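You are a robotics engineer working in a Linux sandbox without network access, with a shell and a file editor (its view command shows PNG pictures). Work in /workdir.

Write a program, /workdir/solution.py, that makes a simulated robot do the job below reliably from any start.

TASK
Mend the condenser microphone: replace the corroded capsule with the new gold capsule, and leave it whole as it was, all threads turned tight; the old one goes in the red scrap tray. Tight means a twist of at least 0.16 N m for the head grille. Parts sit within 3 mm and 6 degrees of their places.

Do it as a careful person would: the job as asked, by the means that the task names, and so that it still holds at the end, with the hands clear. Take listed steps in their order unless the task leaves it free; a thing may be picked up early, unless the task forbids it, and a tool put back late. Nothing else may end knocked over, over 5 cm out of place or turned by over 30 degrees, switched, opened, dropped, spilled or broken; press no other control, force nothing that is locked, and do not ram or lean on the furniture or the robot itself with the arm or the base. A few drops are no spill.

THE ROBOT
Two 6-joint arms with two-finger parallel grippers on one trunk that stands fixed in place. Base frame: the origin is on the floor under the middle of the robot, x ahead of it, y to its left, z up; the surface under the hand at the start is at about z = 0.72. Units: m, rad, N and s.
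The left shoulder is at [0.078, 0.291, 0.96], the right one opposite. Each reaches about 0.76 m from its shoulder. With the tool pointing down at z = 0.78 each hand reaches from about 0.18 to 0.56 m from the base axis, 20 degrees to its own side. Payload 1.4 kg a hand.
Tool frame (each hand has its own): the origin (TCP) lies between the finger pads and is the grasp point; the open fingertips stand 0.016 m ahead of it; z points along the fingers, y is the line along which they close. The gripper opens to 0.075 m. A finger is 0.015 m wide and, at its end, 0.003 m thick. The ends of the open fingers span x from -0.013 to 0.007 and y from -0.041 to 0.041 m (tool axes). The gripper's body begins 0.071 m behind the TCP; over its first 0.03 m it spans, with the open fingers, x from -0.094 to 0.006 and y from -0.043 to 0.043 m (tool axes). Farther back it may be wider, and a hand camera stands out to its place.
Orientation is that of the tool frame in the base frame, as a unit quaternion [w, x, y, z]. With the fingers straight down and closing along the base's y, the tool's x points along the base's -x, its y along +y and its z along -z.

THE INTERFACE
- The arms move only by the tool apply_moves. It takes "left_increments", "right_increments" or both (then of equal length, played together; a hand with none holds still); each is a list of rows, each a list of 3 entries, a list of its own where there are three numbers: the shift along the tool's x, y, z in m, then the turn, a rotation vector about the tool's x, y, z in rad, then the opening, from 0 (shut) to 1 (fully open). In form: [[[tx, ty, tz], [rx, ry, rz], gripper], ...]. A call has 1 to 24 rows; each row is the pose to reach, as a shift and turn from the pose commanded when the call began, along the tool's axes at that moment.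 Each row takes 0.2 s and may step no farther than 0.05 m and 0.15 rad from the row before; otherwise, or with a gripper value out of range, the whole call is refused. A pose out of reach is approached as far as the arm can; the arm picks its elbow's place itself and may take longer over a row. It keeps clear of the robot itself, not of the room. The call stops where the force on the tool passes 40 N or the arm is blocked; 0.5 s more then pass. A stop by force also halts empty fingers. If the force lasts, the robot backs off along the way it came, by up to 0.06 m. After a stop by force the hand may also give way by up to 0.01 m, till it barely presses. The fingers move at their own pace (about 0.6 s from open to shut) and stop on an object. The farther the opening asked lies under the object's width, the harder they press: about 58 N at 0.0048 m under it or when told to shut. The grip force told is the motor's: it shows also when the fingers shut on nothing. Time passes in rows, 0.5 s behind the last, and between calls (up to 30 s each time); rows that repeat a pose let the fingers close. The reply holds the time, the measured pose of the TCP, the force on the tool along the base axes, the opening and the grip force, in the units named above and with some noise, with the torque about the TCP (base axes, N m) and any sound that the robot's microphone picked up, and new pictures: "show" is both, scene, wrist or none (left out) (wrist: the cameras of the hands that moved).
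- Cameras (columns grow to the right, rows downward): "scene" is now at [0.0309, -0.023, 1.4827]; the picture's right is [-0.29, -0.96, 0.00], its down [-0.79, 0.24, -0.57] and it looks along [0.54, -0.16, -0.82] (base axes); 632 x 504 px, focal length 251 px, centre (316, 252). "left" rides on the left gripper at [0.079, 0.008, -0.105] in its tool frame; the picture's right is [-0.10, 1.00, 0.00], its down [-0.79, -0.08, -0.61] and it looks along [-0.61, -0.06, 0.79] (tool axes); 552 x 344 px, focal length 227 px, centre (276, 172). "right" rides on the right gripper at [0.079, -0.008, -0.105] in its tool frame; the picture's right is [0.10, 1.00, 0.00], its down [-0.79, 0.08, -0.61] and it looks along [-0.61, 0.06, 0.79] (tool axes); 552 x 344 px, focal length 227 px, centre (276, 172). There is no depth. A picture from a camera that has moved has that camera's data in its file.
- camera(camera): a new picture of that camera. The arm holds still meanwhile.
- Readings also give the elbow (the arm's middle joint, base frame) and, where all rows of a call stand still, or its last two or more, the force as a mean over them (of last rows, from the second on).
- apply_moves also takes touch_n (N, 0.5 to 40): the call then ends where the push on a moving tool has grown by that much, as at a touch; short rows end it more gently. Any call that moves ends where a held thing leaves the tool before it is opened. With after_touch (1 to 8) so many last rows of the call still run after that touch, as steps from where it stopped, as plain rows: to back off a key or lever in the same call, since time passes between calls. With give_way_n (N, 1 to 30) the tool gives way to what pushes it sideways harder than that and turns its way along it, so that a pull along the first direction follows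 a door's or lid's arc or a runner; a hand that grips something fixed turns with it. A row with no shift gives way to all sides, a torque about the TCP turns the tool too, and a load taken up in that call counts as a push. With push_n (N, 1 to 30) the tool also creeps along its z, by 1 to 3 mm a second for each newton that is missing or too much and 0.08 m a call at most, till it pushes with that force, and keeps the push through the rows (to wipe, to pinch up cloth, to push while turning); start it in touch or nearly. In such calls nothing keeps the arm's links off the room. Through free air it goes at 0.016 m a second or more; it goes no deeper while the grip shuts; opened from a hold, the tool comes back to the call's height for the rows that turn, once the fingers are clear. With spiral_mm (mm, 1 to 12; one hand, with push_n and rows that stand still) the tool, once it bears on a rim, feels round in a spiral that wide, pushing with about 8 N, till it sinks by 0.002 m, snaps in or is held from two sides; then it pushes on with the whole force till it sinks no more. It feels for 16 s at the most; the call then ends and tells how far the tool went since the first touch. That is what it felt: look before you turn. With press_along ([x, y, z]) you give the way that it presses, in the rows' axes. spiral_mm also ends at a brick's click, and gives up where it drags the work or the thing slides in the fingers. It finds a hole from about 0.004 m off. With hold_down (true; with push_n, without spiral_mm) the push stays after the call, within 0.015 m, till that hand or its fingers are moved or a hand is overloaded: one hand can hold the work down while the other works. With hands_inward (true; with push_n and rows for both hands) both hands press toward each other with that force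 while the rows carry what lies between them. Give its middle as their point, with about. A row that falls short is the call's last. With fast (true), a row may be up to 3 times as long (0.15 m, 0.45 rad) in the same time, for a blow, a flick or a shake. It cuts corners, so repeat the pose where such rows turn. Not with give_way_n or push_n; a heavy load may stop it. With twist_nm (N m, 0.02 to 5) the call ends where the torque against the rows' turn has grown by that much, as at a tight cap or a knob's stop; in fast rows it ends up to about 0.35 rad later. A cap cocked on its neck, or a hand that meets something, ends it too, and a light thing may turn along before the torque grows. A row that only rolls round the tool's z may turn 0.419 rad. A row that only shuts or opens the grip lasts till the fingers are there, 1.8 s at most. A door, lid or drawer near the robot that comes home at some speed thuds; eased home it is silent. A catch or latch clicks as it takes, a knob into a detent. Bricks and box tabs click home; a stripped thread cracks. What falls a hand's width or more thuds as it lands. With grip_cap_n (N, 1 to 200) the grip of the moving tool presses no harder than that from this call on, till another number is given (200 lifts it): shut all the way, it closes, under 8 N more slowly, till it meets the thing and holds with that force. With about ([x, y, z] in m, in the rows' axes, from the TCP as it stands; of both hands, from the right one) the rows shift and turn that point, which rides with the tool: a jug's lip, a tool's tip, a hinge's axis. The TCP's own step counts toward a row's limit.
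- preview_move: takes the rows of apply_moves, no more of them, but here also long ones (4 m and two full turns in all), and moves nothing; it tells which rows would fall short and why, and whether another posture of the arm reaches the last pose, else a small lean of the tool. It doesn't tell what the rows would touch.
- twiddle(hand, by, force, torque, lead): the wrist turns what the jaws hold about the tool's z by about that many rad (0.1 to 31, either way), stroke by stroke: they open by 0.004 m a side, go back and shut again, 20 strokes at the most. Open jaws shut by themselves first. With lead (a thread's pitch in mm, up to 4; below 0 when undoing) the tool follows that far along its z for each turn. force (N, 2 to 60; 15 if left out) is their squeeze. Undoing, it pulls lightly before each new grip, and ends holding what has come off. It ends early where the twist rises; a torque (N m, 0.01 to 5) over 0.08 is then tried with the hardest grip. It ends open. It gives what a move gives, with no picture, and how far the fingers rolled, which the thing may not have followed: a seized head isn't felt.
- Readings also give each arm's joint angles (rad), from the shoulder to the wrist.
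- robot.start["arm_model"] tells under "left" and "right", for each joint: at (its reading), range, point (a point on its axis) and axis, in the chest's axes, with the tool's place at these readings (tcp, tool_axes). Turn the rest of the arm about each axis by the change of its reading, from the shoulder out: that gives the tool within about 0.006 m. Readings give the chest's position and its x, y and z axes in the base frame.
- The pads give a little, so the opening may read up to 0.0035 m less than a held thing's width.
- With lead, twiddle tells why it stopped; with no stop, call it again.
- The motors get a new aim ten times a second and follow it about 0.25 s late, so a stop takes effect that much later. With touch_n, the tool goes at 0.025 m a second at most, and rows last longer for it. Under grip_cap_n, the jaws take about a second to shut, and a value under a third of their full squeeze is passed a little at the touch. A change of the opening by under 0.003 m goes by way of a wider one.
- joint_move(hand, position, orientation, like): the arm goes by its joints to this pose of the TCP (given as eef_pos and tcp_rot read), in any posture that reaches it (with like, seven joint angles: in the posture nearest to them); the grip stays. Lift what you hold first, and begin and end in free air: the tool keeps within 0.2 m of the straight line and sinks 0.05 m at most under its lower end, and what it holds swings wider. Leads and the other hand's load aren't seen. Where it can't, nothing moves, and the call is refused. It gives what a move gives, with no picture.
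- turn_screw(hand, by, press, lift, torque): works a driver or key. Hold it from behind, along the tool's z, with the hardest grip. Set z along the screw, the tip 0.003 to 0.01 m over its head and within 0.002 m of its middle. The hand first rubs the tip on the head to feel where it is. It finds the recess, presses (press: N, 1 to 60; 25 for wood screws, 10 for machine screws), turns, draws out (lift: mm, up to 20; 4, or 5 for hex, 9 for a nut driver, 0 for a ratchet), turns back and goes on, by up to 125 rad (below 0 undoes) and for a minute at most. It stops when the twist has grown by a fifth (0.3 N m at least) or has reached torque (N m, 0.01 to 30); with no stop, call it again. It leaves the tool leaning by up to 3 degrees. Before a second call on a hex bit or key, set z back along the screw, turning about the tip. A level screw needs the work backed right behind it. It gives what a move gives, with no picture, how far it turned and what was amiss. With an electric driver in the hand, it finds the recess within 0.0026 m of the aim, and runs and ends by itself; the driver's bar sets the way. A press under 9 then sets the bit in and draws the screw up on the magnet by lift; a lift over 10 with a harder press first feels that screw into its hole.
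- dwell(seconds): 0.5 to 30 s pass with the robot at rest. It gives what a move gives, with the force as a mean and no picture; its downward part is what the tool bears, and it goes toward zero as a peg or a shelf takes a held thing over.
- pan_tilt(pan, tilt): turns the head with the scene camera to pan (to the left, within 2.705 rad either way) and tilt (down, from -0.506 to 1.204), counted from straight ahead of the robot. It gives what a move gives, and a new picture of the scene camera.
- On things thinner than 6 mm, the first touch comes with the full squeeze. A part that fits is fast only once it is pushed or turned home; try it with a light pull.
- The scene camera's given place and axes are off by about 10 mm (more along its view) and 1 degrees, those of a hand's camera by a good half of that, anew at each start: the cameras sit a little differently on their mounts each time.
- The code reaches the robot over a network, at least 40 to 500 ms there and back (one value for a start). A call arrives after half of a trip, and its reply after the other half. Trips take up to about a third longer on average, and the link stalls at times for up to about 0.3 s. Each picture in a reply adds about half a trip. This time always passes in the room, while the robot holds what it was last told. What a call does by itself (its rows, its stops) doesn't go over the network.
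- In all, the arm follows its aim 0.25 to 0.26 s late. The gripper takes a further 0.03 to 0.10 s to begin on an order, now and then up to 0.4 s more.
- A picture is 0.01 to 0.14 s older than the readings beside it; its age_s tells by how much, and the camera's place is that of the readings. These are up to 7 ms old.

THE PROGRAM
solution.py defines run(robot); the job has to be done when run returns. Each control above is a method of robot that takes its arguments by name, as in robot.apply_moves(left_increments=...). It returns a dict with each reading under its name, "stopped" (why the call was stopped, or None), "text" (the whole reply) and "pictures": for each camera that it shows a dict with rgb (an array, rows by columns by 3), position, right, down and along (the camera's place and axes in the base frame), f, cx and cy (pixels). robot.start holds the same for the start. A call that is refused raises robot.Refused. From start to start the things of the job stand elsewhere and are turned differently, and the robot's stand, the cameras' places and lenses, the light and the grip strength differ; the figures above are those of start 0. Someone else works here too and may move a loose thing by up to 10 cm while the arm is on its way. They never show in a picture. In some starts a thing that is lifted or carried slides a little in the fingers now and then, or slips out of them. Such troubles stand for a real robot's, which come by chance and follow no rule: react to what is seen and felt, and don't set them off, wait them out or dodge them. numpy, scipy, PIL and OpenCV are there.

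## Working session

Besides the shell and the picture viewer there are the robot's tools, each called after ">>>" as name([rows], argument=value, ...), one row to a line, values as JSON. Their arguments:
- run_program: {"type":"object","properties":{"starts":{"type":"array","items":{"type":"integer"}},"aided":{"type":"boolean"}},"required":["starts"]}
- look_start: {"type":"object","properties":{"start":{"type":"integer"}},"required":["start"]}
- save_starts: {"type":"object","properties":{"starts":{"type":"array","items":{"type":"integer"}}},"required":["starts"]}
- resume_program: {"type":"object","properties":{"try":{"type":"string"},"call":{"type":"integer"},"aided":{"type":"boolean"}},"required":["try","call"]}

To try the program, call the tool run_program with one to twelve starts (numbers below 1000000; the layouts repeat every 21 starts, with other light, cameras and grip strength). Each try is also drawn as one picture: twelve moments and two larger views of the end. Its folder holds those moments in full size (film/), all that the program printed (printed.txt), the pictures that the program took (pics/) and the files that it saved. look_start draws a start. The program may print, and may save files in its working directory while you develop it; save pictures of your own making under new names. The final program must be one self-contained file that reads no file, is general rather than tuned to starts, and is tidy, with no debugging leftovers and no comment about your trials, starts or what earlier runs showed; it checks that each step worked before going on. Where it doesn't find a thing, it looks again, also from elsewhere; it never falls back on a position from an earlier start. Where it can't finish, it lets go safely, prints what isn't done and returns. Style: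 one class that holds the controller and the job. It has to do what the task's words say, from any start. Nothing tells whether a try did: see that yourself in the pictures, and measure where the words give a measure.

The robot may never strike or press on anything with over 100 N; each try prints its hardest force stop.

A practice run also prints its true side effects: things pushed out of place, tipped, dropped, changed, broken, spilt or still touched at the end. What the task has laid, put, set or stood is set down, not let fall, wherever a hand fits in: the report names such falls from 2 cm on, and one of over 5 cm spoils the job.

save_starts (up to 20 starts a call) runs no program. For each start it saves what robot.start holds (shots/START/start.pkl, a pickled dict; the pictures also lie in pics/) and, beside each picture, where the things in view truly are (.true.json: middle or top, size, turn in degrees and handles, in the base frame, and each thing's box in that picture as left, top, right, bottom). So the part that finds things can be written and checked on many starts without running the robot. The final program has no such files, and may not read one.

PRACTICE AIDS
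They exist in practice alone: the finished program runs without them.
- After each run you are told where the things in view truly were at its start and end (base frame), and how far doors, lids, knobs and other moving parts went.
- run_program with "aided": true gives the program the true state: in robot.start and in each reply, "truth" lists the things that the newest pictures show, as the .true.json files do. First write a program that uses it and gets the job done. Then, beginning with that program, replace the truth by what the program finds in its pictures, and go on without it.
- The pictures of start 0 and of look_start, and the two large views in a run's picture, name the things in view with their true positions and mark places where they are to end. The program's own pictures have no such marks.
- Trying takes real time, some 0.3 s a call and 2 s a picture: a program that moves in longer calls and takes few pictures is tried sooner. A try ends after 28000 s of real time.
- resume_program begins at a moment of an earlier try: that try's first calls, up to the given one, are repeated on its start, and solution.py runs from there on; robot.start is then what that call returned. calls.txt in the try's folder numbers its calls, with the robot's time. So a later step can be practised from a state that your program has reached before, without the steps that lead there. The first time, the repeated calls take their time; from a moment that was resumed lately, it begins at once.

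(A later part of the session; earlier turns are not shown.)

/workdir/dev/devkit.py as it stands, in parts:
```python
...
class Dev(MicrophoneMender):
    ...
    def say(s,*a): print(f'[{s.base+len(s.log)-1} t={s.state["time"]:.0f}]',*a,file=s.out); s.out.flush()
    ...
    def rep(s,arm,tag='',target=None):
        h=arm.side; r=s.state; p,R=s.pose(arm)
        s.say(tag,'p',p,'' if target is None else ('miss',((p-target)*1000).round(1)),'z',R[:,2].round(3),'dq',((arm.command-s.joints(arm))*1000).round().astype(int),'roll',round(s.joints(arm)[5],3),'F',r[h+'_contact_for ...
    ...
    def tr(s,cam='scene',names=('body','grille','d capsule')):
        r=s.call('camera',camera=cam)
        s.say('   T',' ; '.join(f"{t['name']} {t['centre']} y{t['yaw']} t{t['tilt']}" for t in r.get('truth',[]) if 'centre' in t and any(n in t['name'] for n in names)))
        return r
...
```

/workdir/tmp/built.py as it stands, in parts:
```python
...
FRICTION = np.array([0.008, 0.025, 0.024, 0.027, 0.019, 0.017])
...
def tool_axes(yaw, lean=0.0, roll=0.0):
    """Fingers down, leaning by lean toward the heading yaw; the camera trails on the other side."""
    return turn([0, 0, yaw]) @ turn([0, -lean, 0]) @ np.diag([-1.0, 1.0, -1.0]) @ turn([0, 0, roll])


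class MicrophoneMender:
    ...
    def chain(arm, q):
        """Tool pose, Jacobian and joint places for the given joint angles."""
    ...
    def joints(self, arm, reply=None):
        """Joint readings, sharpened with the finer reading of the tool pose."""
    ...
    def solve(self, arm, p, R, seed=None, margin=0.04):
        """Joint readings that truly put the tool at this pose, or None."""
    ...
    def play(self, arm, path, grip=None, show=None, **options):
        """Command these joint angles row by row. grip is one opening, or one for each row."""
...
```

```bash
cd /workdir; cat sol/30_calib.py dev/devkit.py dev/mk.sh dev/res.py dev/load.py dev/viz.py dev/crop.py
```

```text
    # ------------------------------------------------------------------ self-calibration

    def view_of(self, camera, reply):
        """A picture with the best known place of its camera."""
        picture = reply["pictures"][camera]
        view = Record(camera=camera, rgb=np.asarray(picture["rgb"]), f=picture["f"],
                      centre=np.array([picture["cx"], picture["cy"]], float),
                      p=np.array(picture["position"]), R=self.picture_axes(picture))
        if camera in self.arms:
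            arm = self.arms[camera]
            view.q, view.width = self.joints(arm, reply), reply[camera + "_width"]
            self.place_view(view)
        return view

    def place_view(self, view):
        arm = self.arms[view.camera]
        view.tool_p, view.tool_R = self.pose(arm, view.q)
        view.p, view.R = view.tool_p + view.tool_R @ arm.camera_at, view.tool_R @ arm.camera_axes

    @staticmethod
    def project(view, points):
        local = (points - view.p) @ view.R
        return view.centre + view.f * local[..., :2] / np.maximum(local[..., 2:], 1e-3)

    @staticmethod
    def local_rays(view, pixels):
        flat = (np.asarray(pixels, float) - view.centre) / view.f
        return unit(np.concatenate([flat, np.ones_like(flat[..., :1])], -1))

    def find_fingertips(self, arm, views):
        """The tips of the open fingers in the hand's pictures, and a mask of the gripper."""
        light = np.percentile([view.rgb.mean(2) for view in views], 80, axis=0).astype(np.float32)
        mounted = Record(p=arm.camera_at, R=arm.camera_axes, f=views[0].f, centre=views[0].centre)
        tips, levels = [], []
        for u, v in self.project(mounted, FINGERTIP * [[1, -1, 1], [1, 1, 1]]).astype(int):
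            patch = cv2.resize(light[v - 35:v + 45, u - 45:u + 45], None, fx=4, fy=4, interpolation=cv2.INTER_LINEAR)
            levels.append((np.percentile(patch, 3) + np.percentile(patch, 70)) / 2)
            labels, _ = ndimage.label(patch < levels[-1])
            finger = np.bincount(labels[-1], minlength=2)[1:].argmax() + 1
            rows, columns = np.nonzero(labels == finger)
            if len(rows) == 0:
                raise self.Trouble(f"the {arm.side} camera does not show its fingers")
            end = rows < rows.min() + 8
            tips.append([u - 45 + (columns[end].mean() + 0.5) / 4, v - 35 + rows.min() / 4])
        gripper = cv2.dilate((light < np.mean(levels)).astype(np.uint8), np.ones((9, 9), np.uint8))
        return np.array(tips), gripper

    def match_views(self, views, gripper):
        """Pairs of rays that meet the same spot of the room from two views."""
        sift = cv2.SIFT_create(1500, contrastThreshold=0.015)
        rays, marks = [], []
        for view in views:
            keys, mark = sift.detectAndCompute(cv2.cvtColor(view.rgb, cv2.COLOR_RGB2GRAY), 1 - gripper)
            mark = np.zeros((0, 128), np.float32) if mark is None else mark
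            rays.append(self.local_rays(view, np.array([key.pt for key in keys]).reshape(-1, 2) + 0.25))
            marks.append(np.sqrt(mark / mark.sum(1, keepdims=True)))
        matches = []
        for a in range(len(views)):
            for b in range(a):
                if min(len(rays[a]), len(rays[b])) < 20:
                    continue
                likeness = marks[a] @ marks[b].T
                best = likeness.argmax(1)
                second, first = np.sqrt(np.maximum(2 - 2 * np.partition(likeness, -2, 1)[:, -2:], 0)).T
                keep = (likeness.argmax(0)[best] == np.arange(len(best))) & (first < 0.75 * second)
                ra, rb = rays[a][keep], rays[b][best[keep]]
                normal = unit(cross(views[b].p - views[a].p, ra @ views[a].R.T))
                keep = np.abs((normal * (rb @ views[b].R.T)).sum(1)) < 0.15
                ra, rb = ra[keep], rb[keep]
                if len(ra) < 15:
                    continue
                _, agree = cv2.findEssentialMat(ra[:, :2] / ra[:, 2:], rb[:, :2] / rb[:, 2:], np.eye(3),
                                                cv2.RANSAC, 0.999, 1.0 / views[a].f)
                if agree is not None and agree.sum() >= 12:
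                    keep = np.flatnonzero(agree)
                    keep = keep[::1 + len(keep) // 120]
                    matches.append((a, b, ra[keep], rb[keep]))
        return matches

    def fit_calibration(self, arm, views):
        """Joint offsets and camera mount that make the views agree; returns the agreeing share."""
        tips, gripper = self.find_fingertips(arm, views)
        matches = self.match_views(views, gripper)
        if len(matches) < len(views):
            return 0.0
        f = views[0].f
        spread = np.r_[0.002, 0.012, 0.012, 0.04, 0.04, 0.04, [0.005] * 3, [0.008] * 3,
                       np.tile([0.0008, 0.0012, 0.0012, 0.002, 0.002, 0.002], len(views))]

        def mount(x):
            return arm.camera_at + x[6:9], turn(x[9:12]) @ arm.camera_axes

        def misses(x):
            at, axes = mount(x)
            cameras = []
            for view, slack in zip(views, x[12:].reshape(-1, 6)):
                p, R = self.chain(arm, view.q + x[:6] + slack)[:2]
                cameras.append((p + R @ at, R @ axes))
            out = []
            for a, b, ra, rb in matches:
                base = cameras[b][0] - cameras[a][0]
                ra, rb = ra @ cameras[a][1].T, rb @ cameras[b][1].T
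                na, nb = cross(base, ra), cross(base, rb)
                out.append(f * (na * rb).sum(1) / np.sqrt((na ** 2).sum(1) + (nb ** 2).sum(1) + 1e-6))
            return np.concatenate(out)

        def residuals(z, scale):
            x = np.r_[z, np.zeros(len(spread) - len(z))] * spread
            at, axes = mount(x)
            mounted = Record(p=at, R=axes, f=f, centre=views[0].centre)
            tip_miss = self.project(mounted, FINGERTIP * [[1, -1, 1], [1, 1, 1]]) - tips
            miss = misses(x) / scale
            return np.r_[np.sign(miss) * np.sqrt(np.log1p(miss ** 2)) * 0.6, tip_miss.ravel() / 0.3, z]

        z = np.zeros(12)
        for scale in (6.0, 1.5):
            z = least_squares(residuals, z, args=(scale,), max_nfev=15).x
        z = least_squares(residuals, np.r_[z, np.zeros(len(spread) - 12)], args=(0.4,), max_nfev=10).x
        x = z * spread
        agreeing = np.mean(np.abs(misses(x)) < 0.7)
        if agreeing > 0.75:
            arm.offsets, (arm.camera_at, arm.camera_axes) = x[:6], mount(x)
            arm.calibrated = True
            for view in views:
                self.place_view(view)
        return agreeing

    def survey_joints(self, arm, x, y, z, yaw, lean):
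        sign = 1 if arm.side == "left" else -1
        return self.solve(arm, np.array([x, sign * y, z]), tool_axes(sign * yaw, lean), arm.at)

    def calibrate(self, arm):
        """Look round from above the table and learn where the hand and its camera truly are."""
        views = []
        for rise in (0.0, 0.03):
            for x, y, z, yaw, lean in SURVEY:
                q = self.survey_joints(arm, x, y, z + rise, yaw, lean)
                if q is not None:
                    views.append(self.view_of(arm.side, self.travel(arm, q, hold=3, grip=1.0, show="wrist")))
            if self.fit_calibration(arm, views) > 0.75:
                return views
        raise self.Trouble(f"the {arm.side} hand could not be calibrated")


import pickle, time
np.set_printoptions(precision=4,suppress=True,linewidth=220)
class Dev(MicrophoneMender):
    def __init__(s,robot):
        s.base=RESUME['call'] if 'RESUME' in globals() else 0; s.log=[['start',{},robot.start,None]]; s.out=open('dev.txt','w'); s.notes=[]
        if s.base:
            s.robot=Record(start=pickle.loads(RESUME['start'])); s.state=robot.start
            MicrophoneMender.__init__(s,s.robot); s.robot=robot; s.state=robot.start
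            for h,d in pickle.loads(RESUME['arms']).items(): s.arms[h].__dict__.update(d)
            s.__dict__.update(pickle.loads(RESUME['more']))
        else: super().__init__(robot)
    def snap(s):
        import copy
        s.log[-1][3]=copy.deepcopy(dict(arms={h:a.__dict__ for h,a in s.arms.items()},more={k:v for k,v in s.__dict__.items() if k not in ('robot','state','arms','log','out','notes','base') and not k.startswith('_')}))
    def say(s,*a): print(f'[{s.base+len(s.log)-1} t={s.state["time"]:.0f}]',*a,file=s.out); s.out.flush()
    def call(s,name,**k):
        s.snap()
        r=super().call(name,**k)
        s.log.append([name,k,r,None])
        x=[l for l in r['text'].split('\n') if not l.startswith(('left_','right_','chest','head pan','time')) and l.strip() and 'picture' not in l.lower() and 'joints allow' not in l]
        if x: s.say('  >',name,' | '.join(x)[:300])
        return r
    def rep(s,arm,tag='',target=None):
        h=arm.side; r=s.state; p,R=s.pose(arm)
        s.say(tag,'p',p,'' if target is None else ('miss',((p-target)*1000).round(1)),'z',R[:,2].round(3),'dq',((arm.command-s.joints(arm))*1000).round().astype(int),'roll',round(s.joints(arm)[5],3),'F',r[h+'_contact_force'],'T',r[h+'_torque'],'w',r[h+'_width'],'g',r[h+'_gripper_force'])
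    def truth(s,name):
        for _,_,r,_ in reversed(s.log):
            for t in r.get('truth',[]) or []:
                if t['name']==name and 'centre' in t: return t
    def tr(s,cam='scene',names=('body','grille','d capsule')):
        r=s.call('camera',camera=cam)
        s.say('   T',' ; '.join(f"{t['name']} {t['centre']} y{t['yaw']} t{t['tilt']}" for t in r.get('truth',[]) if 'centre' in t and any(n in t['name'] for n in names)))
        return r
    def save(s): s.snap(); pickle.dump(s.base,open('base.pkl','wb')); pickle.dump(s.log,open('log.pkl','wb')); pickle.dump(s.notes,open('notes.pkl','wb'))
    def cal(s,arm):
        v=s.calibrate(arm); s.say('CAL',arm.side,len(v),(arm.offsets*57.3).round(2),arm.camera_at,rotvec_of(arm.camera_axes)); return v
def run(robot):
    s=Dev(robot)
    try: experiment(s)
    except Exception:
        import traceback; s.say(traceback.format_exc()); print('EXC')
    finally: s.save()
#!/bin/bash
cd /workdir; cat sol/*.py dev/devkit.py "$@" > solution.py; python -c "import ast;ast.parse(open('solution.py').read())"
# usage: res.py RUN CALL  -> tmp/resume.py
import sys,pickle,os,numpy as np
run,n=sys.argv[1],int(sys.argv[2])
L=pickle.load(open(f'{run}/log.pkl','rb')); base=pickle.load(open(f'{run}/base.pkl','rb')) if os.path.exists(f'{run}/base.pkl') else None
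if base is None: st=dict(arms=L[n][3],more={}); st['arms']['left']['grip']=1.0
else: st=L[n-base][3]
s0=pickle.load(open('shots/0/start.pkl','rb'))
for p in s0['pictures'].values(): p['rgb']=None
open('tmp/resume.py','w').write(f"\nRESUME=dict(call={n},start={pickle.dumps(s0)!r},arms={pickle.dumps(st['arms'])!r},more={pickle.dumps(st['more'])!r})\n")
if base is None:
    import sys; sys.path.insert(0,'dev')
    s0=L[0][2]
    for p in s0['pictures'].values(): p['rgb']=None
    open('tmp/resume.py','w').write(f"\nRESUME=dict(call={n},start={pickle.dumps(s0)!r},arms={pickle.dumps(st['arms'])!r},more={pickle.dumps(st['more'])!r})\n")
import glob,types,sys,pickle,numpy as np
np.set_printoptions(precision=4,suppress=True,linewidth=200)
src=''.join(open(f).read() for f in sorted(glob.glob('/workdir/sol/*.py')))
open('/workdir/tmp/built.py','w').write(src)
exec(compile(src,'/workdir/tmp/built.py','exec'))
def offline(start):
    return MicrophoneMender(Record(start=start))
import numpy as np, cv2, pickle
from scipy.spatial.transform import Rotation as Rot
def camR(p): return np.array([p['right'],p['down'],p['along']]).T
def proj(p,X,pos=None,R=None):
    pos=p['position'] if pos is None else pos; R=camR(p) if R is None else R
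    c=(np.asarray(X)-pos)@R
    return np.stack([p['cx']+p['f']*c[...,0]/c[...,2],p['cy']+p['f']*c[...,1]/c[...,2]],-1)
def ring(c,r,n=60,ax=(0,0,1)):
    ax=np.array(ax,float); u=np.cross(ax,[0.3,0.1,0.9]); u/=np.linalg.norm(u); v=np.cross(ax,u)
    t=np.linspace(0,2*np.pi,n); return np.array(c)+r*(np.outer(np.cos(t),u)+np.outer(np.sin(t),v))
def canvas(p,sc): return cv2.resize(np.ascontiguousarray(p['rgb'][...,::-1]),None,fx=sc,fy=sc,interpolation=cv2.INTER_CUBIC)
def line(im,uv,sc,col=(0,255,0)): cv2.polylines(im,[np.round((uv*sc-0.5)*16).astype(np.int32)],False,col,1,cv2.LINE_AA,4)
def dots(im,uv,sc,col=(0,255,0),r=1):
    for u in uv:
        if np.all(np.abs(u)<5000): cv2.circle(im,tuple(np.round((u*sc-0.5)*16).astype(int)),int(r*16),col,-1,cv2.LINE_AA,4)
def sheet(ims,cols,out):
    h=max(i.shape[0] for i in ims);w=max(i.shape[1] for i in ims)
    W=np.zeros((h*((len(ims)+cols-1)//cols),w*cols,3),np.uint8)
    for i,im in enumerate(ims): W[h*(i//cols):h*(i//cols)+im.shape[0],w*(i%cols):w*(i%cols)+im.shape[1]]=im
    cv2.imwrite(out,W)
def pics(run,cam=None):
    L=pickle.load(open(f'{run}/log.pkl','rb'))
    return [(i,c,p,r) for i,(n,k,r) in enumerate(L) for c,p in (r.get('pictures') or {}).items() if cam is None or c in cam]
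# usage: crop.py RUN out scale cols halfw halfh calls...   crops around TCP (hand pictures, upright)
import sys; sys.path.insert(0,'dev')
from viz import *
run,out,sc,cols,hw,hh=sys.argv[1],sys.argv[2],float(sys.argv[3]),int(sys.argv[4]),int(sys.argv[5]),int(sys.argv[6])
L=pickle.load(open(f'{run}/log.pkl','rb')); base=pickle.load(open(f'{run}/base.pkl','rb'))
want=[int(x) for x in sys.argv[7:]]; ims=[]
for i,x in enumerate(L):
    for c,p in (x[2].get('pictures') or {}).items():
        if c=='scene' or (want and i+base not in want) or (not want and i==0): continue
        im=p['rgb'][::-1,::-1,::-1]; v=min(195,344-hh)
        im=np.ascontiguousarray(im[max(0,v-hh):v+hh,276-hw:276+hw]); im=np.clip(255*(im/255.)**0.8,0,255).astype(np.uint8)
        im=cv2.resize(im,None,fx=sc,fy=sc,interpolation=cv2.INTER_CUBIC); cv2.putText(im,str(i+base),(3,14),0,0.5,(0,255,0),1); ims.append(im)
sheet(ims,cols,out)
```

```bash
cd /workdir; cat dev/x1.py dev/x3.py dev/x5.py; cat runs/016_start2/dev.txt | cut -c1-330; cat runs/016_start2/calls.txt | tail -25 | cut -c1-200
```

```text
def experiment(s):
    L,Rt=s.arms['left'],s.arms['right']
    s.travel(Rt,s.survey_joints(Rt,0.25,0.35,0.98,0,0.2))
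    s.call('pan_tilt',pan=0.1,tilt=1.0)
    s.cal(L); s.tr()
    mic=np.array(s.truth('microphone body')['centre'])*[1,1,0]
    az=np.arctan2(mic[1]-0.3,mic[0]-0.06); R=tool_axes(az)
    off=R[:,0]*0.044
    s.travel(L,s.solve(L,mic+off+[0,0,0.97],tool_axes(az,0.15)))
    q=s.solve(L,mic+off+[0,0,0.915],R); s.travel(L,q); s.settle(L,q,show='wrist'); s.rep(L,'hover',mic+off+[0,0,0.915])
    P=s.line(L,q,mic+off+[0,0,0.826]); s.travel(L,P+L.droop,step=0.02); s.rep(L,'down',mic+off+[0,0,0.826])
    s.settle(L,P[-1],show='wrist'); s.rep(L,'settled',mic+off+[0,0,0.826]); s.tr()
    e=np.array([0,0,0,0,0,-1.])
    for n in range(5):
        q0=L.command*(1+e)
        s.play(L,np.linspace(L.command,q0+1.8*e,28)); s.rep(L,'wound')
        s.set_grip(L,0,30,show='wrist' if n==0 else None); s.rep(L,'shut'); s.tr()
        for k in range(3):
            s.play(L,np.vstack([np.linspace(L.command,q0+(0.6-1.2*k)*e,10)]+[q0+(0.6-1.2*k)*e])); s.rep(L,'roll')
        s.tr()
        s.set_grip(L,0.075)
    s.tr('left')
def experiment(s):
    L,Rt=s.arms['left'],s.arms['right']; A=np.array
    L.droop=A([0,-0.004,-0.006,0.002,0,0])
    s.tr(); mic=A(s.truth('microphone body')['centre'])*[1,1,0]+[0.001,0,0]
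    R=tool_axes(-0.7); p=A([0.32,0.02,0.94])
    s.travel(L,s.solve(L,p,R),step=0.025)
    p[2]=0.77; s.glide(L,s.line(L,s.joints(L),p,R,0.015)); s.rep(L,'low',p)
    p[2]=0.738; s.glide(L,s.line(L,s.joints(L),p,R,0.006)); s.rep(L,'down',p)
    s.set_grip(L,0.075,show='wrist'); s.tr()
    p[2]=0.80; s.glide(L,s.line(L,s.joints(L),p,R,0.012),show='wrist'); s.rep(L,'up',p)
    p[2]=0.93; s.travel(L,s.line(L,L.command,p,R),show='wrist')
    R=tool_axes(np.radians(-49),0.35); p=mic+[0,0,0.858]
    h=p-R[:,2]*0.05
    q=s.solve(L,h+[0,0,0.03],R); s.travel(L,q,show='wrist',grip=0.65)
    s.glide(L,s.line(L,s.joints(L),p,R,0.012),show='wrist'); s.rep(L,'at',p)
    q=s.solve(L,p,R); s.settle(L,q); s.rep(L,'settled',p); s.tr('left')
    s.set_grip(L,0,25,show='wrist'); s.rep(L,'shut',p); s.tr()
    q0=L.command.copy(); p0,R0=s.pose(L,q0)
    for dz in (0.01,0.017,0.024,0.031,0.04,0.05):
        s.play(L,[s.solve(L,p0+[0,0,dz],R0)]*3); s.rep(L,f'pull {dz}',p)
        if s.pose(L)[0][2]>p[2]+0.012: break
    s.tr('left'); s.tr()
    q=s.solve(L,p+[0,0,0.05]+R[:,0]*0.02,R); s.travel(L,q,show='wrist',step=0.02)
    for off in (0.0,0.002,0.004):
        t=p+[0,0,0.018]+R[:,1]*off
        q=s.solve(L,t,R); s.travel(L,q,step=0.02); s.settle(L,q,0.0007); s.rep(L,f'hover {off}',t); s.tr('left')
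        s.glide(L,s.line(L,s.joints(L),t-[0,0,0.018],R,0.004)); s.rep(L,'glide',p); s.tr('left')
        for dz in (0.015,0.025,0.04):
            s.play(L,[s.solve(L,t-[0,0,0.018+dz],R)+L.droop]*3); s.rep(L,f'push {dz}',p)
        s.tr('left')
        s.play(L,[s.solve(L,t-[0,0,0.018],R)+L.droop]*2)
        for dz in (0.017,0.024,0.031,0.04,0.05):
            s.play(L,[s.solve(L,p+[0,0,dz],R)+L.droop]*3); s.rep(L,f'pull {dz}',p)
            if s.pose(L)[0][2]>p[2]+0.012: break
    s.tr()
def experiment(s):
    L,Rt=s.arms['left'],s.arms['right']; A=np.array
    s.tr('left')
    g=A(s.truth('head grille')['centre'])*[1,1,0]+[0.001,-0.001,0]; R=tool_axes(np.arctan2(g[1]-0.3,g[0]-0.06)); g=g+R[:,0]*0.044
    q=s.solve(L,g+[0,0,0.81],R); s.travel(L,q,show='wrist')
    P=s.line(L,s.joints(L),g+[0,0,0.743],R,0.012); s.glide(L,P); s.settle(L,P[-1]); s.rep(L,'at',g+[0,0,0.743])
    s.set_grip(L,0,30,show='wrist'); s.rep(L,'shut'); assert s.state['left_width']>0.04
    s.glide(L,s.line(L,s.joints(L),g+[0,0,0.93]+R[:,0]*0.06,R,0.025),show='wrist'); s.tr()
    mic=A([0.4835,0.1205,0]); az=np.arctan2(mic[1]-0.3,mic[0]-0.06); R=tool_axes(az); m=mic+R[:,0]*0.044
    q=s.solve(L,m+[0,0,0.915],R); s.travel(L,q,step=0.025); s.settle(L,q); s.rep(L,'hover',m+[0,0,0.915]); s.tr('left')
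    P=s.line(L,s.joints(L),m+[0,0,0.857],R,0.008); s.glide(L,P); s.rep(L,'low',m+[0,0,0.857]); s.settle(L,P[-1]); s.rep(L,'low',m+[0,0,0.857]); s.tr('left')
    P=s.line(L,s.joints(L),m+[0,0,0.842],R,0.004); s.glide(L,P); s.rep(L,'on',m+[0,0,0.842]); s.tr('left')
    q0=s.solve(L,m+[0,0,0.830],R)+L.droop; s.play(L,[q0]*3); s.rep(L,'press'); s.tr('left')
    e=A([0,0,0,0,0,1.]); q0=q0*(1-e)
    s.play(L,np.vstack([np.linspace(L.command,q0+1.2*e,10),q0+1.2*e])); s.rep(L,'back'); s.tr('left')
    for n in range(9):
        r=s.play(L,np.linspace(L.command,q0-1.8*e,1+int((L.command[5]+1.8)/0.125)),twist_nm=0.2); s.rep(L,'roll'); s.tr('left')
        if r['stopped'] and n>2: break
        s.play(L,[s.joints(L)]*2); s.set_grip(L,0.075); q1=L.command*(1-e)
        s.play(L,np.linspace(L.command,q1+1.8*e,11),fast=True); s.set_grip(L,0,30); s.rep(L,'shut')
    c=L.command.copy()
    for k in range(1,10):
        s.play(L,[c-e*0.025*k]*3); s.rep(L,f'tight {k}')
        if k%3==0: s.tr('left')
    s.play(L,[s.joints(L)]*2); s.set_grip(L,0.075); s.tr('left')
[119 t=282]   > camera taken
[119 t=282]    T microphone body [0.483, 0.123, 0.777] y-139.0 t0 ; gold capsule [0.451, 0.235, 0.744] y83.0 t0 ; head grille [0.398, -0.081, 0.753] y-115.0 t0 ; corroded capsule [0.483, 0.123, 0.85] y-139.0 t0
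[122 t=293] at p [ 0.3702 -0.0496  0.7443] ('miss', array([ 0.4, -0.5,  1.3])) z [ 0.001 -0.003 -1.   ] dq [-1 -3 -5 -1  2  3] roll 0.009 F [2.8, -3.9, -0.7] T [0.02, 0.01, 0.02] w 0.075 g 0.1
[123 t=295] shut p [ 0.3693 -0.0495  0.7438]  z [-0.001 -0.001 -1.   ] dq [-2 -4 -5 -3  2  3] roll 0.009 F [-1.5, 1.9, 1.2] T [0.02, 0.03, -0.02] w 0.0499 g 25.5
[125 t=298]   > camera taken
[125 t=298]    T microphone body [0.483, 0.123, 0.777] y-139.0 t0 ; gold capsule [0.451, 0.235, 0.744] y83.0 t0 ; head grille [0.362, -0.037, 0.937] y-115.0 t0 ; corroded capsule [0.483, 0.123, 0.85] y-139.0 t0
[129 t=318] hover p [0.4422 0.138  0.9128] ('miss', array([-0.8,  0.3, -2.2])) z [-0.005  0.004 -1.   ] dq [ -1 -13 -11  -1  -2  -1] roll 0.012 F [-2.9, 1.3, -2.2] T [0.01, 0.06, -0.03] w 0.0499 g 25.7
[130 t=318]   > camera taken
[130 t=318]    T microphone body [0.483, 0.123, 0.777] y-139.0 t0 ; gold capsule [0.451, 0.235, 0.744] y83.0 t0 ; head grille [0.482, 0.122, 0.924] y-89.0 t0 ; corroded capsule [0.483, 0.123, 0.85] y-139.0 t0
[131 t=321] low p [0.4439 0.1376 0.8619] ('miss', array([ 0.9, -0.1,  4.9])) z [ 0.014 -0.004 -1.   ] dq [ -1   4 -15   3  -3  -3] roll 0.012 F [-2.4, 0.6, -1.8] T [0.0, 0.01, -0.02] w 0.0499 g 25.4
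[132 t=326] low p [0.4434 0.1375 0.8584] ('miss', array([ 0.4, -0.2,  1.4])) z [ 0.002 -0.004 -1.   ] dq [ 0 -9 -8 -2  2  2] roll 0.007 F [0.1, 0.5, -2.4] T [0.03, 0.09, -0.05] w 0.0499 g 25.7
[133 t=326]   > camera taken
[133 t=326]    T microphone body [0.483, 0.123, 0.777] y-139.0 t0 ; gold capsule [0.451, 0.235, 0.744] y83.0 t0 ; head grille [0.483, 0.121, 0.87] y-89.0 t1 ; corroded capsule [0.483, 0.123, 0.85] y-139.0 t0
[134 t=329] on p [0.4446 0.1362 0.8473] ('miss', array([ 1.6, -1.4,  5.3])) z [ 0.009 -0.007 -1.   ] dq [-1 -2  1 -8  3  3] roll 0.008 F [-1.5, -0.3, -1.3] T [0.02, 0.01, 0.01] w 0.0499 g 25.4
[135 t=329]   > camera taken
[135 t=329]    T microphone body [0.483, 0.123, 0.777] y-139.0 t0 ; gold capsule [0.451, 0.235, 0.744] y83.0 t0 ; head grille [0.485, 0.121, 0.86] y-89.0 t1 ; corroded capsule [0.483, 0.123, 0.85] y-139.0 t0
[136 t=330] press p [0.4469 0.1354 0.8459]  z [ 0.018 -0.01  -1.   ] dq [ -1  10  24 -33   3   2] roll 0.009 F [1.4, 1.2, 2.4] T [0.03, 0.09, 0.01] w 0.0499 g 25.4
[137 t=330]   > camera taken
[137 t=330]    T microphone body [0.483, 0.123, 0.777] y-139.0 t0 ; gold capsule [0.451, 0.235, 0.744] y83.0 t0 ; head grille [0.487, 0.12, 0.859] y-89.0 t2 ; corroded capsule [0.483, 0.123, 0.85] y-139.0 t0
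[138 t=334]   > apply_moves heard: pop
[138 t=334] back p [0.461  0.0941 0.8448]  z [ 0.04   0.011 -0.999] dq [  6  11  21 -19 -25  35] roll 1.165 F [2.4, 1.0, 4.3] T [0.2, -0.04, -0.03] w 0.0499 g 25.5
[139 t=334]   > camera taken
[139 t=334]    T microphone body [0.483, 0.123, 0.777] y-139.0 t0 ; gold capsule [0.451, 0.235, 0.744] y83.0 t0 ; head grille [0.493, 0.124, 0.859] y-22.0 t1 ; corroded capsule [0.485, 0.123, 0.852] y-128.0 t6
[141 t=343] roll p [0.5092 0.1466 0.8446]  z [ 0.009 -0.04  -0.999] dq [ -8  12  17 -24  34 -45] roll -1.755 F [0.2, -2.4, 4.3] T [-0.14, 0.2, 0.1] w 0.0495 g 28.9
[142 t=343]   > camera taken
[142 t=343]    T microphone body [0.483, 0.123, 0.777] y-139.0 t0 ; gold capsule [0.451, 0.235, 0.744] y83.0 t0 ; head grille [0.487, 0.112, 0.859] y170.0 t1 ; corroded capsule [0.484, 0.123, 0.851] y-164.0 t0
[146 t=351] shut p [0.4786 0.0643 0.849 ]  z [ 0.022 -0.053 -0.998] dq [-1  1  3 14  7 13] roll 1.787 F [-1.2, 1.0, 0.0] T [-0.01, -0.04, -0.05] w 0.0513 g 29.4
[147 t=354]   > apply_moves stopped in row 7 (left hand): the torque grew by the amount asked; the commanded pose is now the measured one
[147 t=354] roll p [0.448  0.0743 0.8496]  z [-0.012 -0.058 -0.998] dq [0 0 0 0 0 0] roll 1.213 F [-0.8, -1.1, 3.4] T [0.23, -0.11, -0.19] w 0.0504 g 29.6
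[148 t=354]   > camera taken
[148 t=354]    T microphone body [0.483, 0.123, 0.777] y-139.0 t0 ; gold capsule [0.451, 0.235, 0.744] y83.0 t0 ; head grille [0.48, 0.11, 0.853] y143.0 t17 ; corroded capsule [0.483, 0.121, 0.853] y170.0 t7
[152 t=363] shut p [0.4711 0.0619 0.8501]  z [-0.012 -0.059 -0.998] dq [  0   0   0   0   1 -15] roll 1.815 F [-0.6, -0.8, 0.5] T [0.02, -0.01, -0.05] w 0.0499 g 26.0
[153 t=366]   > apply_moves stopped in row 7 (left hand): the torque grew by the amount asked; the commanded pose is now the measured one
[153 t=366] roll p [0.4406 0.0761 0.8503]  z [-0.047 -0.044 -0.998] dq [0 0 0 0 0 0] roll 1.251 F [0.7, -0.3, 0.9] T [0.1, 0.04, -0.17] w 0.0499 g 25.8
[154 t=366]   > camera taken
[154 t=366]    T microphone body [0.483, 0.123, 0.777] y-139.0 t0 ; gold capsule [0.451, 0.235, 0.744] y83.0 t0 ; head grille [0.476, 0.112, 0.853] y112.0 t18 ; corroded capsule [0.483, 0.121, 0.853] y140.0 t6
[158 t=374] shut p [0.4624 0.0649 0.8499]  z [-0.047 -0.045 -0.998] dq [  0   0   0   0   2 -12] roll 1.812 F [1.9, -1.7, 0.9] T [0.07, 0.05, -0.05] w 0.0502 g 27.1
[159 t=378]   > apply_moves stopped in row 7 (left hand): the torque grew by the amount asked; the commanded pose is now the measured one
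[159 t=378] roll p [0.4318 0.0815 0.8507]  z [-0.077 -0.025 -0.997] dq [0 0 0 0 0 0] roll 1.211 F [0.9, -1.1, -0.2] T [0.04, 0.01, -0.14] w 0.0497 g 29.2
[160 t=378]   > camera taken
[160 t=378]    T microphone body [0.483, 0.123, 0.777] y-139.0 t0 ; gold capsule [0.451, 0.235, 0.744] y83.0 t0 ; head grille [0.471, 0.115, 0.853] y79.0 t18 ; corroded capsule [0.482, 0.12, 0.853] y113.0 t10
[161 t=379] tight 1 p [0.432  0.0812 0.8508]  z [-0.077 -0.025 -0.997] dq [  0   0   1   0   0 -27] roll 1.213 F [0.4, 0.1, -0.6] T [-0.01, 0.06, -0.04] w 0.0497 g 29.3
[162 t=381] tight 2 p [0.4318 0.0817 0.8508]  z [-0.077 -0.025 -0.997] dq [  0   0   0   0   0 -44] roll 1.204 F [1.6, -0.5, 0.4] T [0.03, -0.08, 0.13] w 0.0497 g 28.8
[163 t=382] tight 3 p [0.4306 0.0826 0.8508]  z [-0.078 -0.024 -0.997] dq [  0   0   0  -1   0 -45] roll 1.18 F [1.6, -1.3, 0.7] T [0.02, -0.06, 0.18] w 0.0497 g 28.7
[164 t=382]   > camera taken
[164 t=382]    T microphone body [0.483, 0.123, 0.777] y-139.0 t0 ; gold capsule [0.451, 0.235, 0.744] y83.0 t0 ; head grille [0.471, 0.116, 0.853] y78.0 t18 ; corroded capsule [0.481, 0.12, 0.853] y112.0 t10
[165 t=384] tight 4 p [0.4295 0.0836 0.8507]  z [-0.08  -0.023 -0.996] dq [  0   0   0  -3   0 -47] roll 1.157 F [0.2, 1.0, 1.0] T [-0.01, -0.05, 0.19] w 0.0497 g 29.2
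[166 t=385] tight 5 p [0.4286 0.0848 0.8509]  z [-0.082 -0.023 -0.996] dq [  1   0   0  -5   0 -50] roll 1.136 F [-1.0, 0.5, 0.9] T [0.03, -0.1, 0.19] w 0.0497 g 28.9
[167 t=387] tight 6 p [0.4274 0.0857 0.8507]  z [-0.085 -0.021 -0.996] dq [  1  -1   0  -7   0 -53] roll 1.114 F [-0.9, 0.4, 1.2] T [0.03, -0.11, 0.21] w 0.0497 g 28.8
[168 t=387]   > camera taken
[168 t=387]    T microphone body [0.483, 0.123, 0.777] y-139.0 t0 ; gold capsule [0.451, 0.235, 0.744] y83.0 t0 ; head grille [0.47, 0.116, 0.853] y74.0 t18 ; corroded capsule [0.481, 0.12, 0.853] y108.0 t11
[169 t=388] tight 7 p [0.4261 0.0866 0.8509]  z [-0.087 -0.02  -0.996] dq [  0  -1   0 -10   0 -55] roll 1.09 F [-2.0, 1.1, 1.1] T [0.02, -0.11, 0.18] w 0.0497 g 29.1
[170 t=390] tight 8 p [0.4251 0.0877 0.8512]  z [-0.087 -0.019 -0.996] dq [  0   0   0 -12  -1 -52] roll 1.063 F [-0.7, 1.0, 0.6] T [0.03, -0.07, 0.17] w 0.0497 g 29.1
[171 t=391] tight 9 p [0.4241 0.0889 0.8513]  z [-0.089 -0.017 -0.996] dq [  0   0   0 -14  -2 -53] roll 1.038 F [-0.4, 0.2, 1.3] T [0.05, -0.11, 0.22] w 0.0497 g 29.0
[172 t=391]   > camera taken
[172 t=391]    T microphone body [0.483, 0.123, 0.777] y-139.0 t0 ; gold capsule [0.451, 0.235, 0.744] y83.0 t0 ; head grille [0.469, 0.117, 0.853] y70.0 t18 ; corroded capsule [0.48, 0.12, 0.853] y104.0 t12
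[175 t=394]   > camera taken
[175 t=394]    T microphone body [0.483, 0.123, 0.777] y-139.0 t0 ; gold capsule [0.451, 0.235, 0.744] y83.0 t0 ; head grille [0.383, 0.061, 0.747] y163.0 t90 ; corroded capsule [0.402, 0.105, 0.728] y93.0 t97
151 360.0 s apply_moves
152 362.9 s apply_moves
153 365.6 s apply_moves
154 365.8 s camera
155 367.1 s apply_moves
156 368.4 s apply_moves
157 371.4 s apply_moves
158 374.0 s apply_moves
159 377.5 s apply_moves
160 377.7 s camera
161 379.2 s apply_moves
162 380.6 s apply_moves
163 381.9 s apply_moves
164 382.4 s camera
165 383.8 s apply_moves
166 385.2 s apply_moves
167 386.6 s apply_moves
168 386.8 s camera
169 388.3 s apply_moves
170 389.7 s apply_moves
171 391.2 s apply_moves
172 391.4 s camera
173 392.8 s apply_moves
174 394.1 s apply_moves
175 394.4 s camera
```

```bash
cd /workdir; python dev/crop.py runs/016_start2 tmp/m.png 3 3 100 100; cat shots/2/pics/*left*.true.json | head -60
```

```text
{"time_s": 0.0, "things": [{"name": "microphone body", "centre": [0.483, 0.123, 0.777], "size": [0.092, 0.092, 0.113], "yaw": -139.0, "tilt": 0, "foot_top_z": [0.72, 0.833], "box": [206, 133, 253, 183]}, {"name": "gold capsule", "centre": [0.451, 0.235, 0.744], "size": [0.034, 0.02, 0.049], "yaw": 83.0, "tilt": 0, "foot_top_z": [0.72, 0.769], "box": [274, 130, 293, 149]}, {"name": "head grille", "centre": [0.483, 0.123, 0.852], "size": [0.054, 0.054, 0.067], "yaw": -139.0, "tilt": 0, "foot_top_z": [0.818, 0.885], "box": [223, 173, 238, 223]}, {"name": "red scrap tray", "top": [0.396, -0.231, 0.724], "size": [0.12, 0.1], "yaw": -123.0}, {"name": "capsule holder", "centre": [0.443, 0.294, 0.729], "size": [0.07, 0.06, 0.019], "yaw": -106.0, "tilt": 0, "foot_top_z": [0.72, 0.739], "box": [293, 108, 339, 147]}, {"name": "red scrap tray", "centre":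 [0.396, -0.231, 0.732], "size": [0.13, 0.11, 0.025], "yaw": -123.0, "tilt": 0, "foot_top_z": [0.72, 0.745], "box": [0, 98, 79, 171]}, {"name": "yellow jack plug", "centre": [0.558, 0.339, 0.727], "size": [0.014, 0.014, 0.075], "yaw": 180.0, "tilt": 90, "foot_top_z": [0.72, 0.734], "box": [319, 171, 332, 175]}, {"name": "yellow jack plug", "centre": [0.593, 0.339, 0.727], "size": [0.014, 0.014, 0.075], "yaw": 180.0, "tilt": 90, "foot_top_z": [0.72, 0.734], "box": [319, 181, 334, 188]}, {"name": "green jack plug", "centre": [0.625, 0.339, 0.727], "size": [0.014, 0.014, 0.075], "yaw": 180.0, "tilt": 90, "foot_top_z": [0.72, 0.734], "box": [319, 191, 335, 198]}, {"name": "yellow session lead", "centre": [0.575, 0.475, 0.723], "corners": [[0.593, 0.375, 0.727], [0.598, 0.553, 0.722], [0.559, 0.555, 0.722], [0.558, 0.375, 0.727]], "top_z": 0.727, "box": [356, 158, 442, 182]}, {"name": "green jack plug", "centre": [0.66, 0.339, 0.727], "size": [0.014, 0.014, 0.075], "yaw": 180.0, "tilt": 90, "foot_top_z": [0.72, 0.734], "box": [319, 201, 337, 208]}]}
```

View /workdir/tmp/m.png

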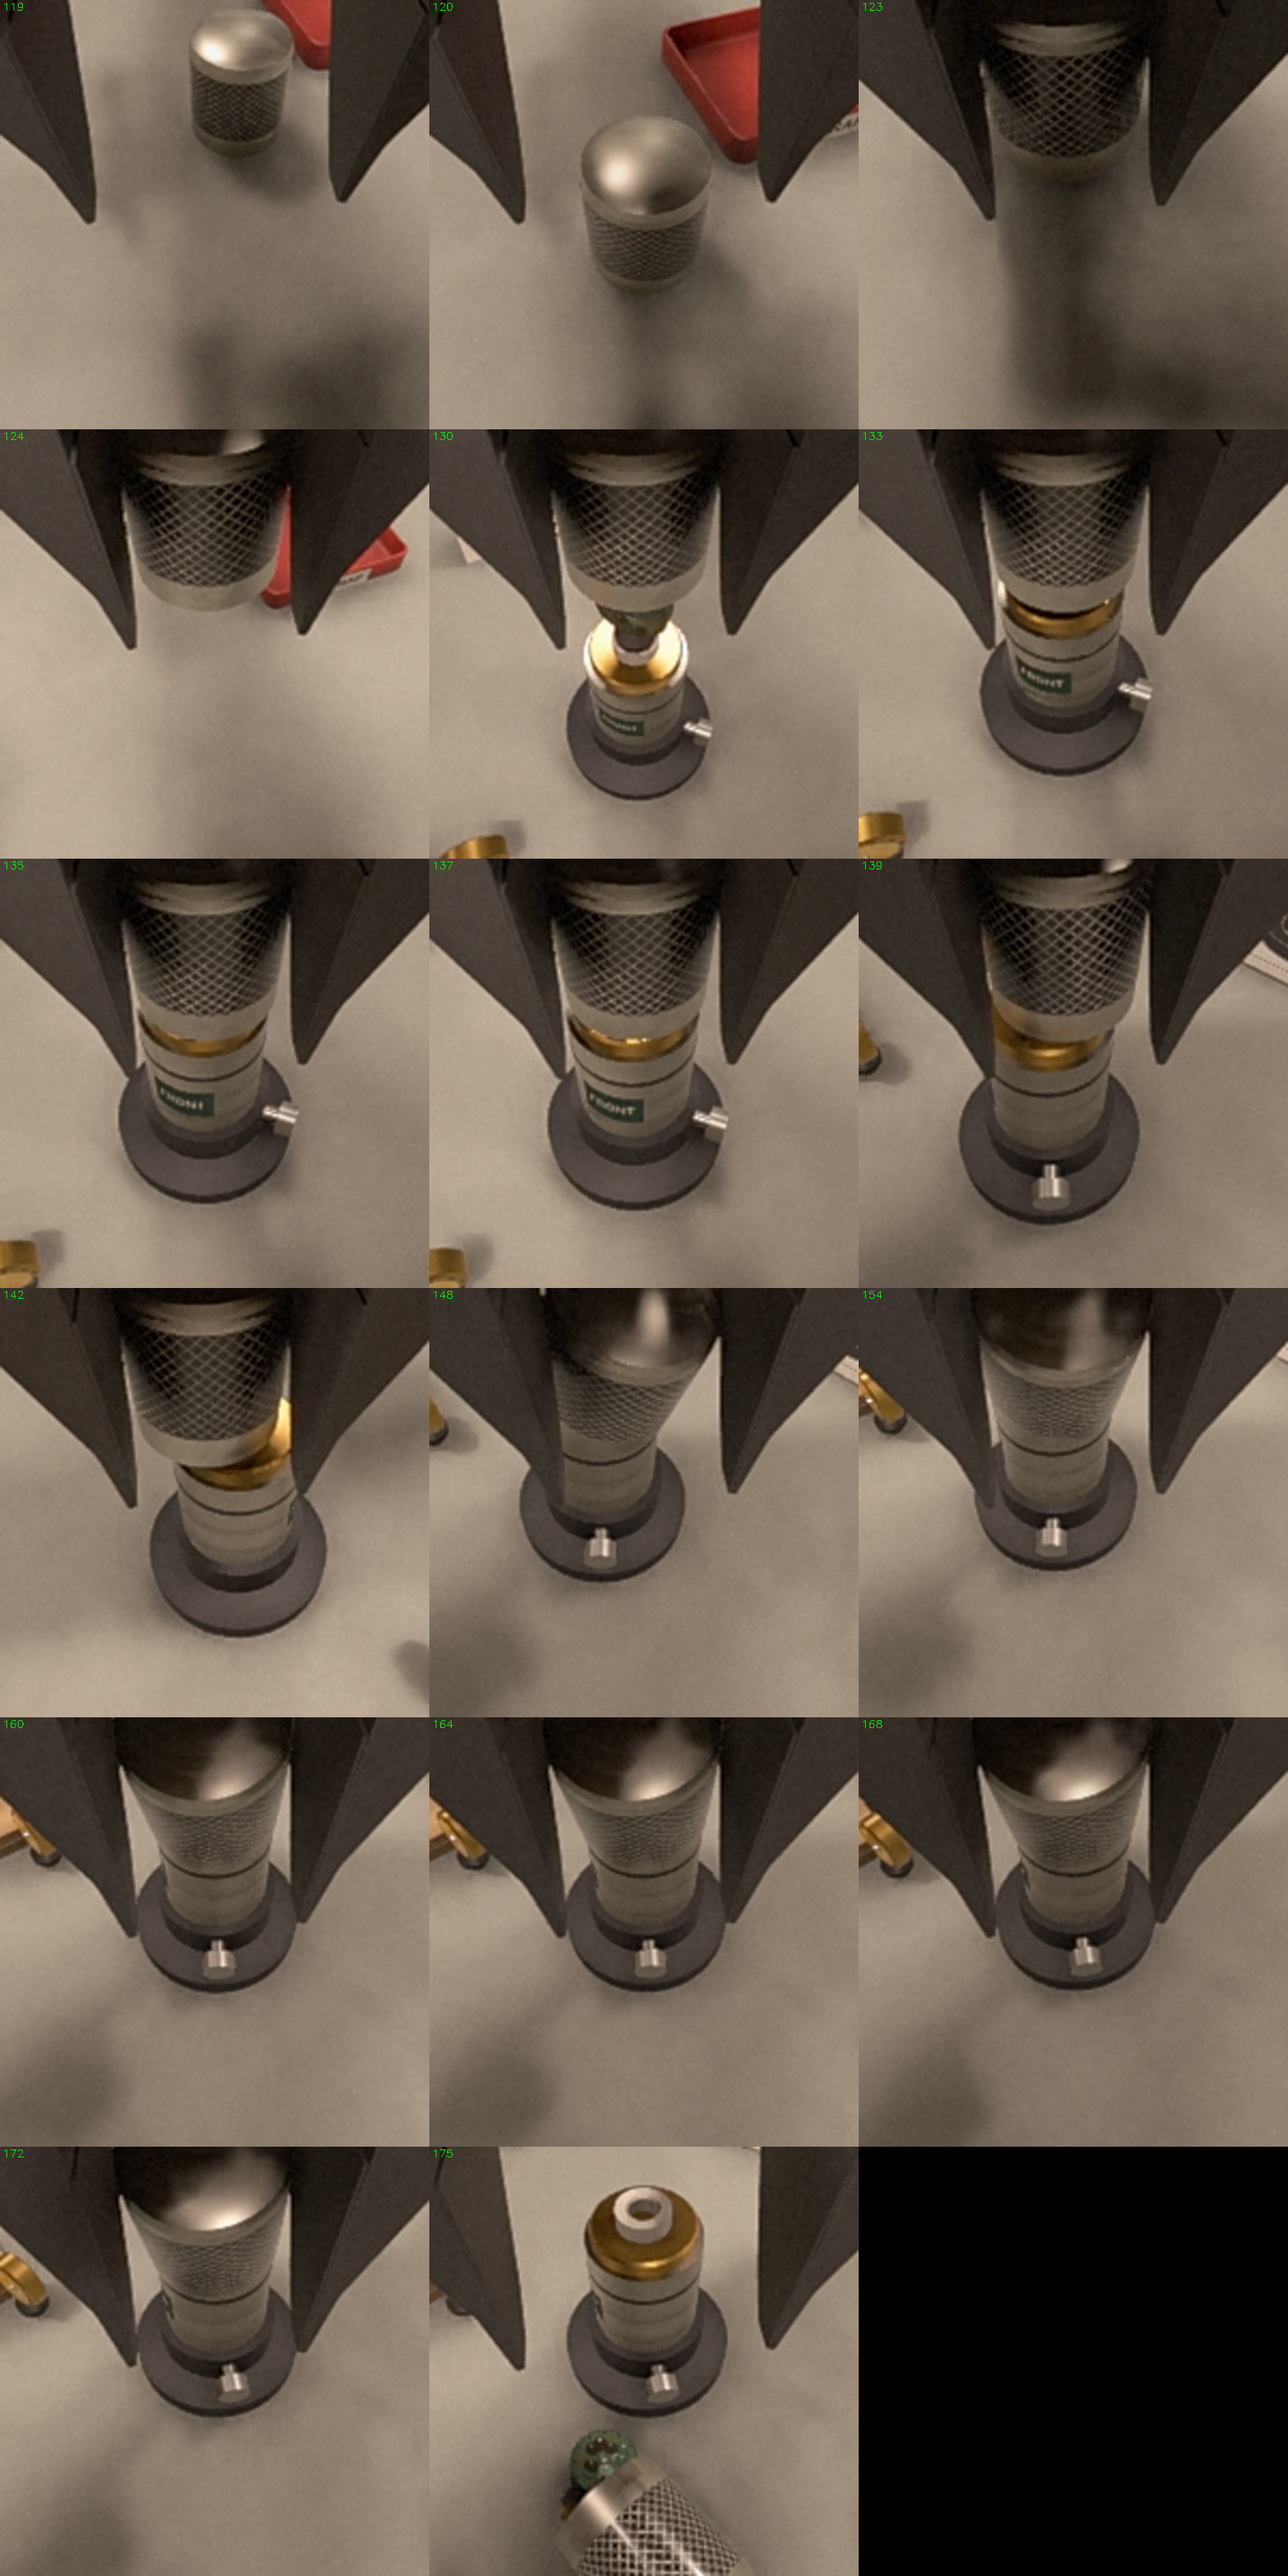

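```bash
cd /workdir; cat > dev/x6.py <<'E'
def creep(s,arm,goal,n=6,tag=''):
    lag=np.tile(0.6*FRICTION,(2,1))
    for k in range(n):
        q=s.joints(arm); err=goal-q; J=s.chain(arm,q)[2]
        gap=J@err
        s.say(tag,'creep',k,'err',(err*1000).round(1),'gap',(gap[:3]*1000).round(2),'lag',((arm.command-q)*1000).round(0))
        act=np.abs(err)>np.array([0.0006,0.0008,0.0008,0.002,0.002,0.006])
        if not act.any() or k==n-1: break
        sg=np.sign(err)*act; idx=(sg>0).astype(int); l=lag[idx,np.arange(6)]
        cmd=q+arm.droop+act*(err+sg*l)
        s.play(arm,[(arm.command+cmd)/2,cmd,cmd])
        q2=s.joints(arm); moved=(q2-q)*sg>0.0007
        new=np.where(moved,(cmd-arm.droop-q2)*sg,l+np.abs(err)+0.15*FRICTION)
        lag[idx[act],np.arange(6)[act]]=new[act]
def experiment(s):
    L,Rt=s.arms['left'],s.arms['right']; A=np.array
    mic=A([0.4839,0.1223,0]); az=np.arctan2(mic[1]-0.3,mic[0]-0.06); R=tool_axes(az); m=mic+R[:,0]*0.044
    s.say('droop',L.droop)
    for d in ([0.002,0,0.858],[-0.001,0.001,0.856],[0,-0.001,0.859],[0,0,0.852]):
        creep(s,L,s.solve(L,m+d,R),7); s.rep(L,'crept',m+d)
    s.tr('left')
    goal=s.solve(L,m+[0,0,0.844],R); e1=A([0,1.,0,0,0,0])
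    creep(s,L,goal-0.016*e1,7); s.rep(L,'pre',m+[0,0,0.844]); s.tr('left')
    q0=s.joints(L)+L.droop
    for k in range(1,8):
        s.play(L,[q0+e1*(0.014+0.007*k)]*2); s.rep(L,f'sh {k}',m+[0,0,0.844])
        if k%2: s.tr('left')
    q0=L.command.copy()
    e=A([0,0,0,0,0,1.]); q0=q0*(1-e)
    s.play(L,np.vstack([np.linspace(L.command,q0+1.2*e,10),q0+1.2*e])); s.rep(L,'back'); s.tr('left')
    for k in range(3):
        s.play(L,np.vstack([np.linspace(L.command,q0+(0.2-k)*e,9)]+[q0+(0.2-k)*e])); s.rep(L,'roll'); s.tr('left')
    s.tr()
E
python dev/res.py runs/016_start2 133; dev/mk.sh tmp/resume.py dev/x6.py
```

```text
(no output)
```

>>> resume_program(try="016_start2", call=133, aided=true)

```text
start 2: the program ran to its end; ended at 391 s after 52 calls; force stops 0; side effects: mc grille is still touched; picture: runs/017_start2/film.png
truly, at the start (base frame, m): microphone body middle [0.483, 0.123, 0.777], turned -139.0 degrees; gold capsule middle [0.451, 0.235, 0.744], turned 83.0 degrees; head grille middle [0.483, 0.123, 0.852], turned -139.0 degrees; red scrap tray top [0.396, -0.231, 0.724], turned -123.0 degrees; capsule holder middle [0.443, 0.294, 0.729], turned -106.0 degrees; red scrap tray middle [0.396, -0.231, 0.732], turned -123.0 degrees; yellow jack plug middle [0.558, 0.339, 0.727], turned 180.0 degrees; yellow jack plug middle [0.593, 0.339, 0.727], turned 180.0 degrees; green jack plug middle [0.625, 0.339, 0.727], turned 180.0 degrees; yellow session lead middle [0.575, 0.475, 0.723]; green jack plug middle [0.66, 0.339, 0.727], turned 180.0 degrees
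truly, at the end (base frame, m): microphone body middle [0.483, 0.123, 0.777], turned -139.0 degrees; gold capsule middle [0.451, 0.235, 0.744], turned 83.0 degrees; head grille middle [0.483, 0.121, 0.857], turned 172.0 degrees; red scrap tray top [0.396, -0.231, 0.724], turned -123.0 degrees; capsule holder middle [0.443, 0.294, 0.729], turned -106.0 degrees; yellow jack plug middle [0.558, 0.339, 0.727], turned 180.0 degrees; yellow jack plug middle [0.593, 0.339, 0.727], turned 180.0 degrees; green jack plug middle [0.625, 0.339, 0.727], turned 180.0 degrees; green jack plug middle [0.66, 0.339, 0.727], turned 180.0 degrees; red jack plug middle [0.692, 0.339, 0.727], turned 180.0 degrees; red scrap tray middle [0.396, -0.231, 0.732], turned -123.0 degrees; microphone leaflet middle [0.767, -0.032, 0.853], turned -92.0 degrees; red jack plug middle [0.727, 0.339, 0.727], turned 180.0 degrees; white jack plug middle [0.759, 0.339, 0.727], turned 180.0 degrees; yellow session lead middle [0.575, 0.475, 0.723]; white jack plug middle [0.794, 0.339, 0.727], turned 180.0 degrees
```

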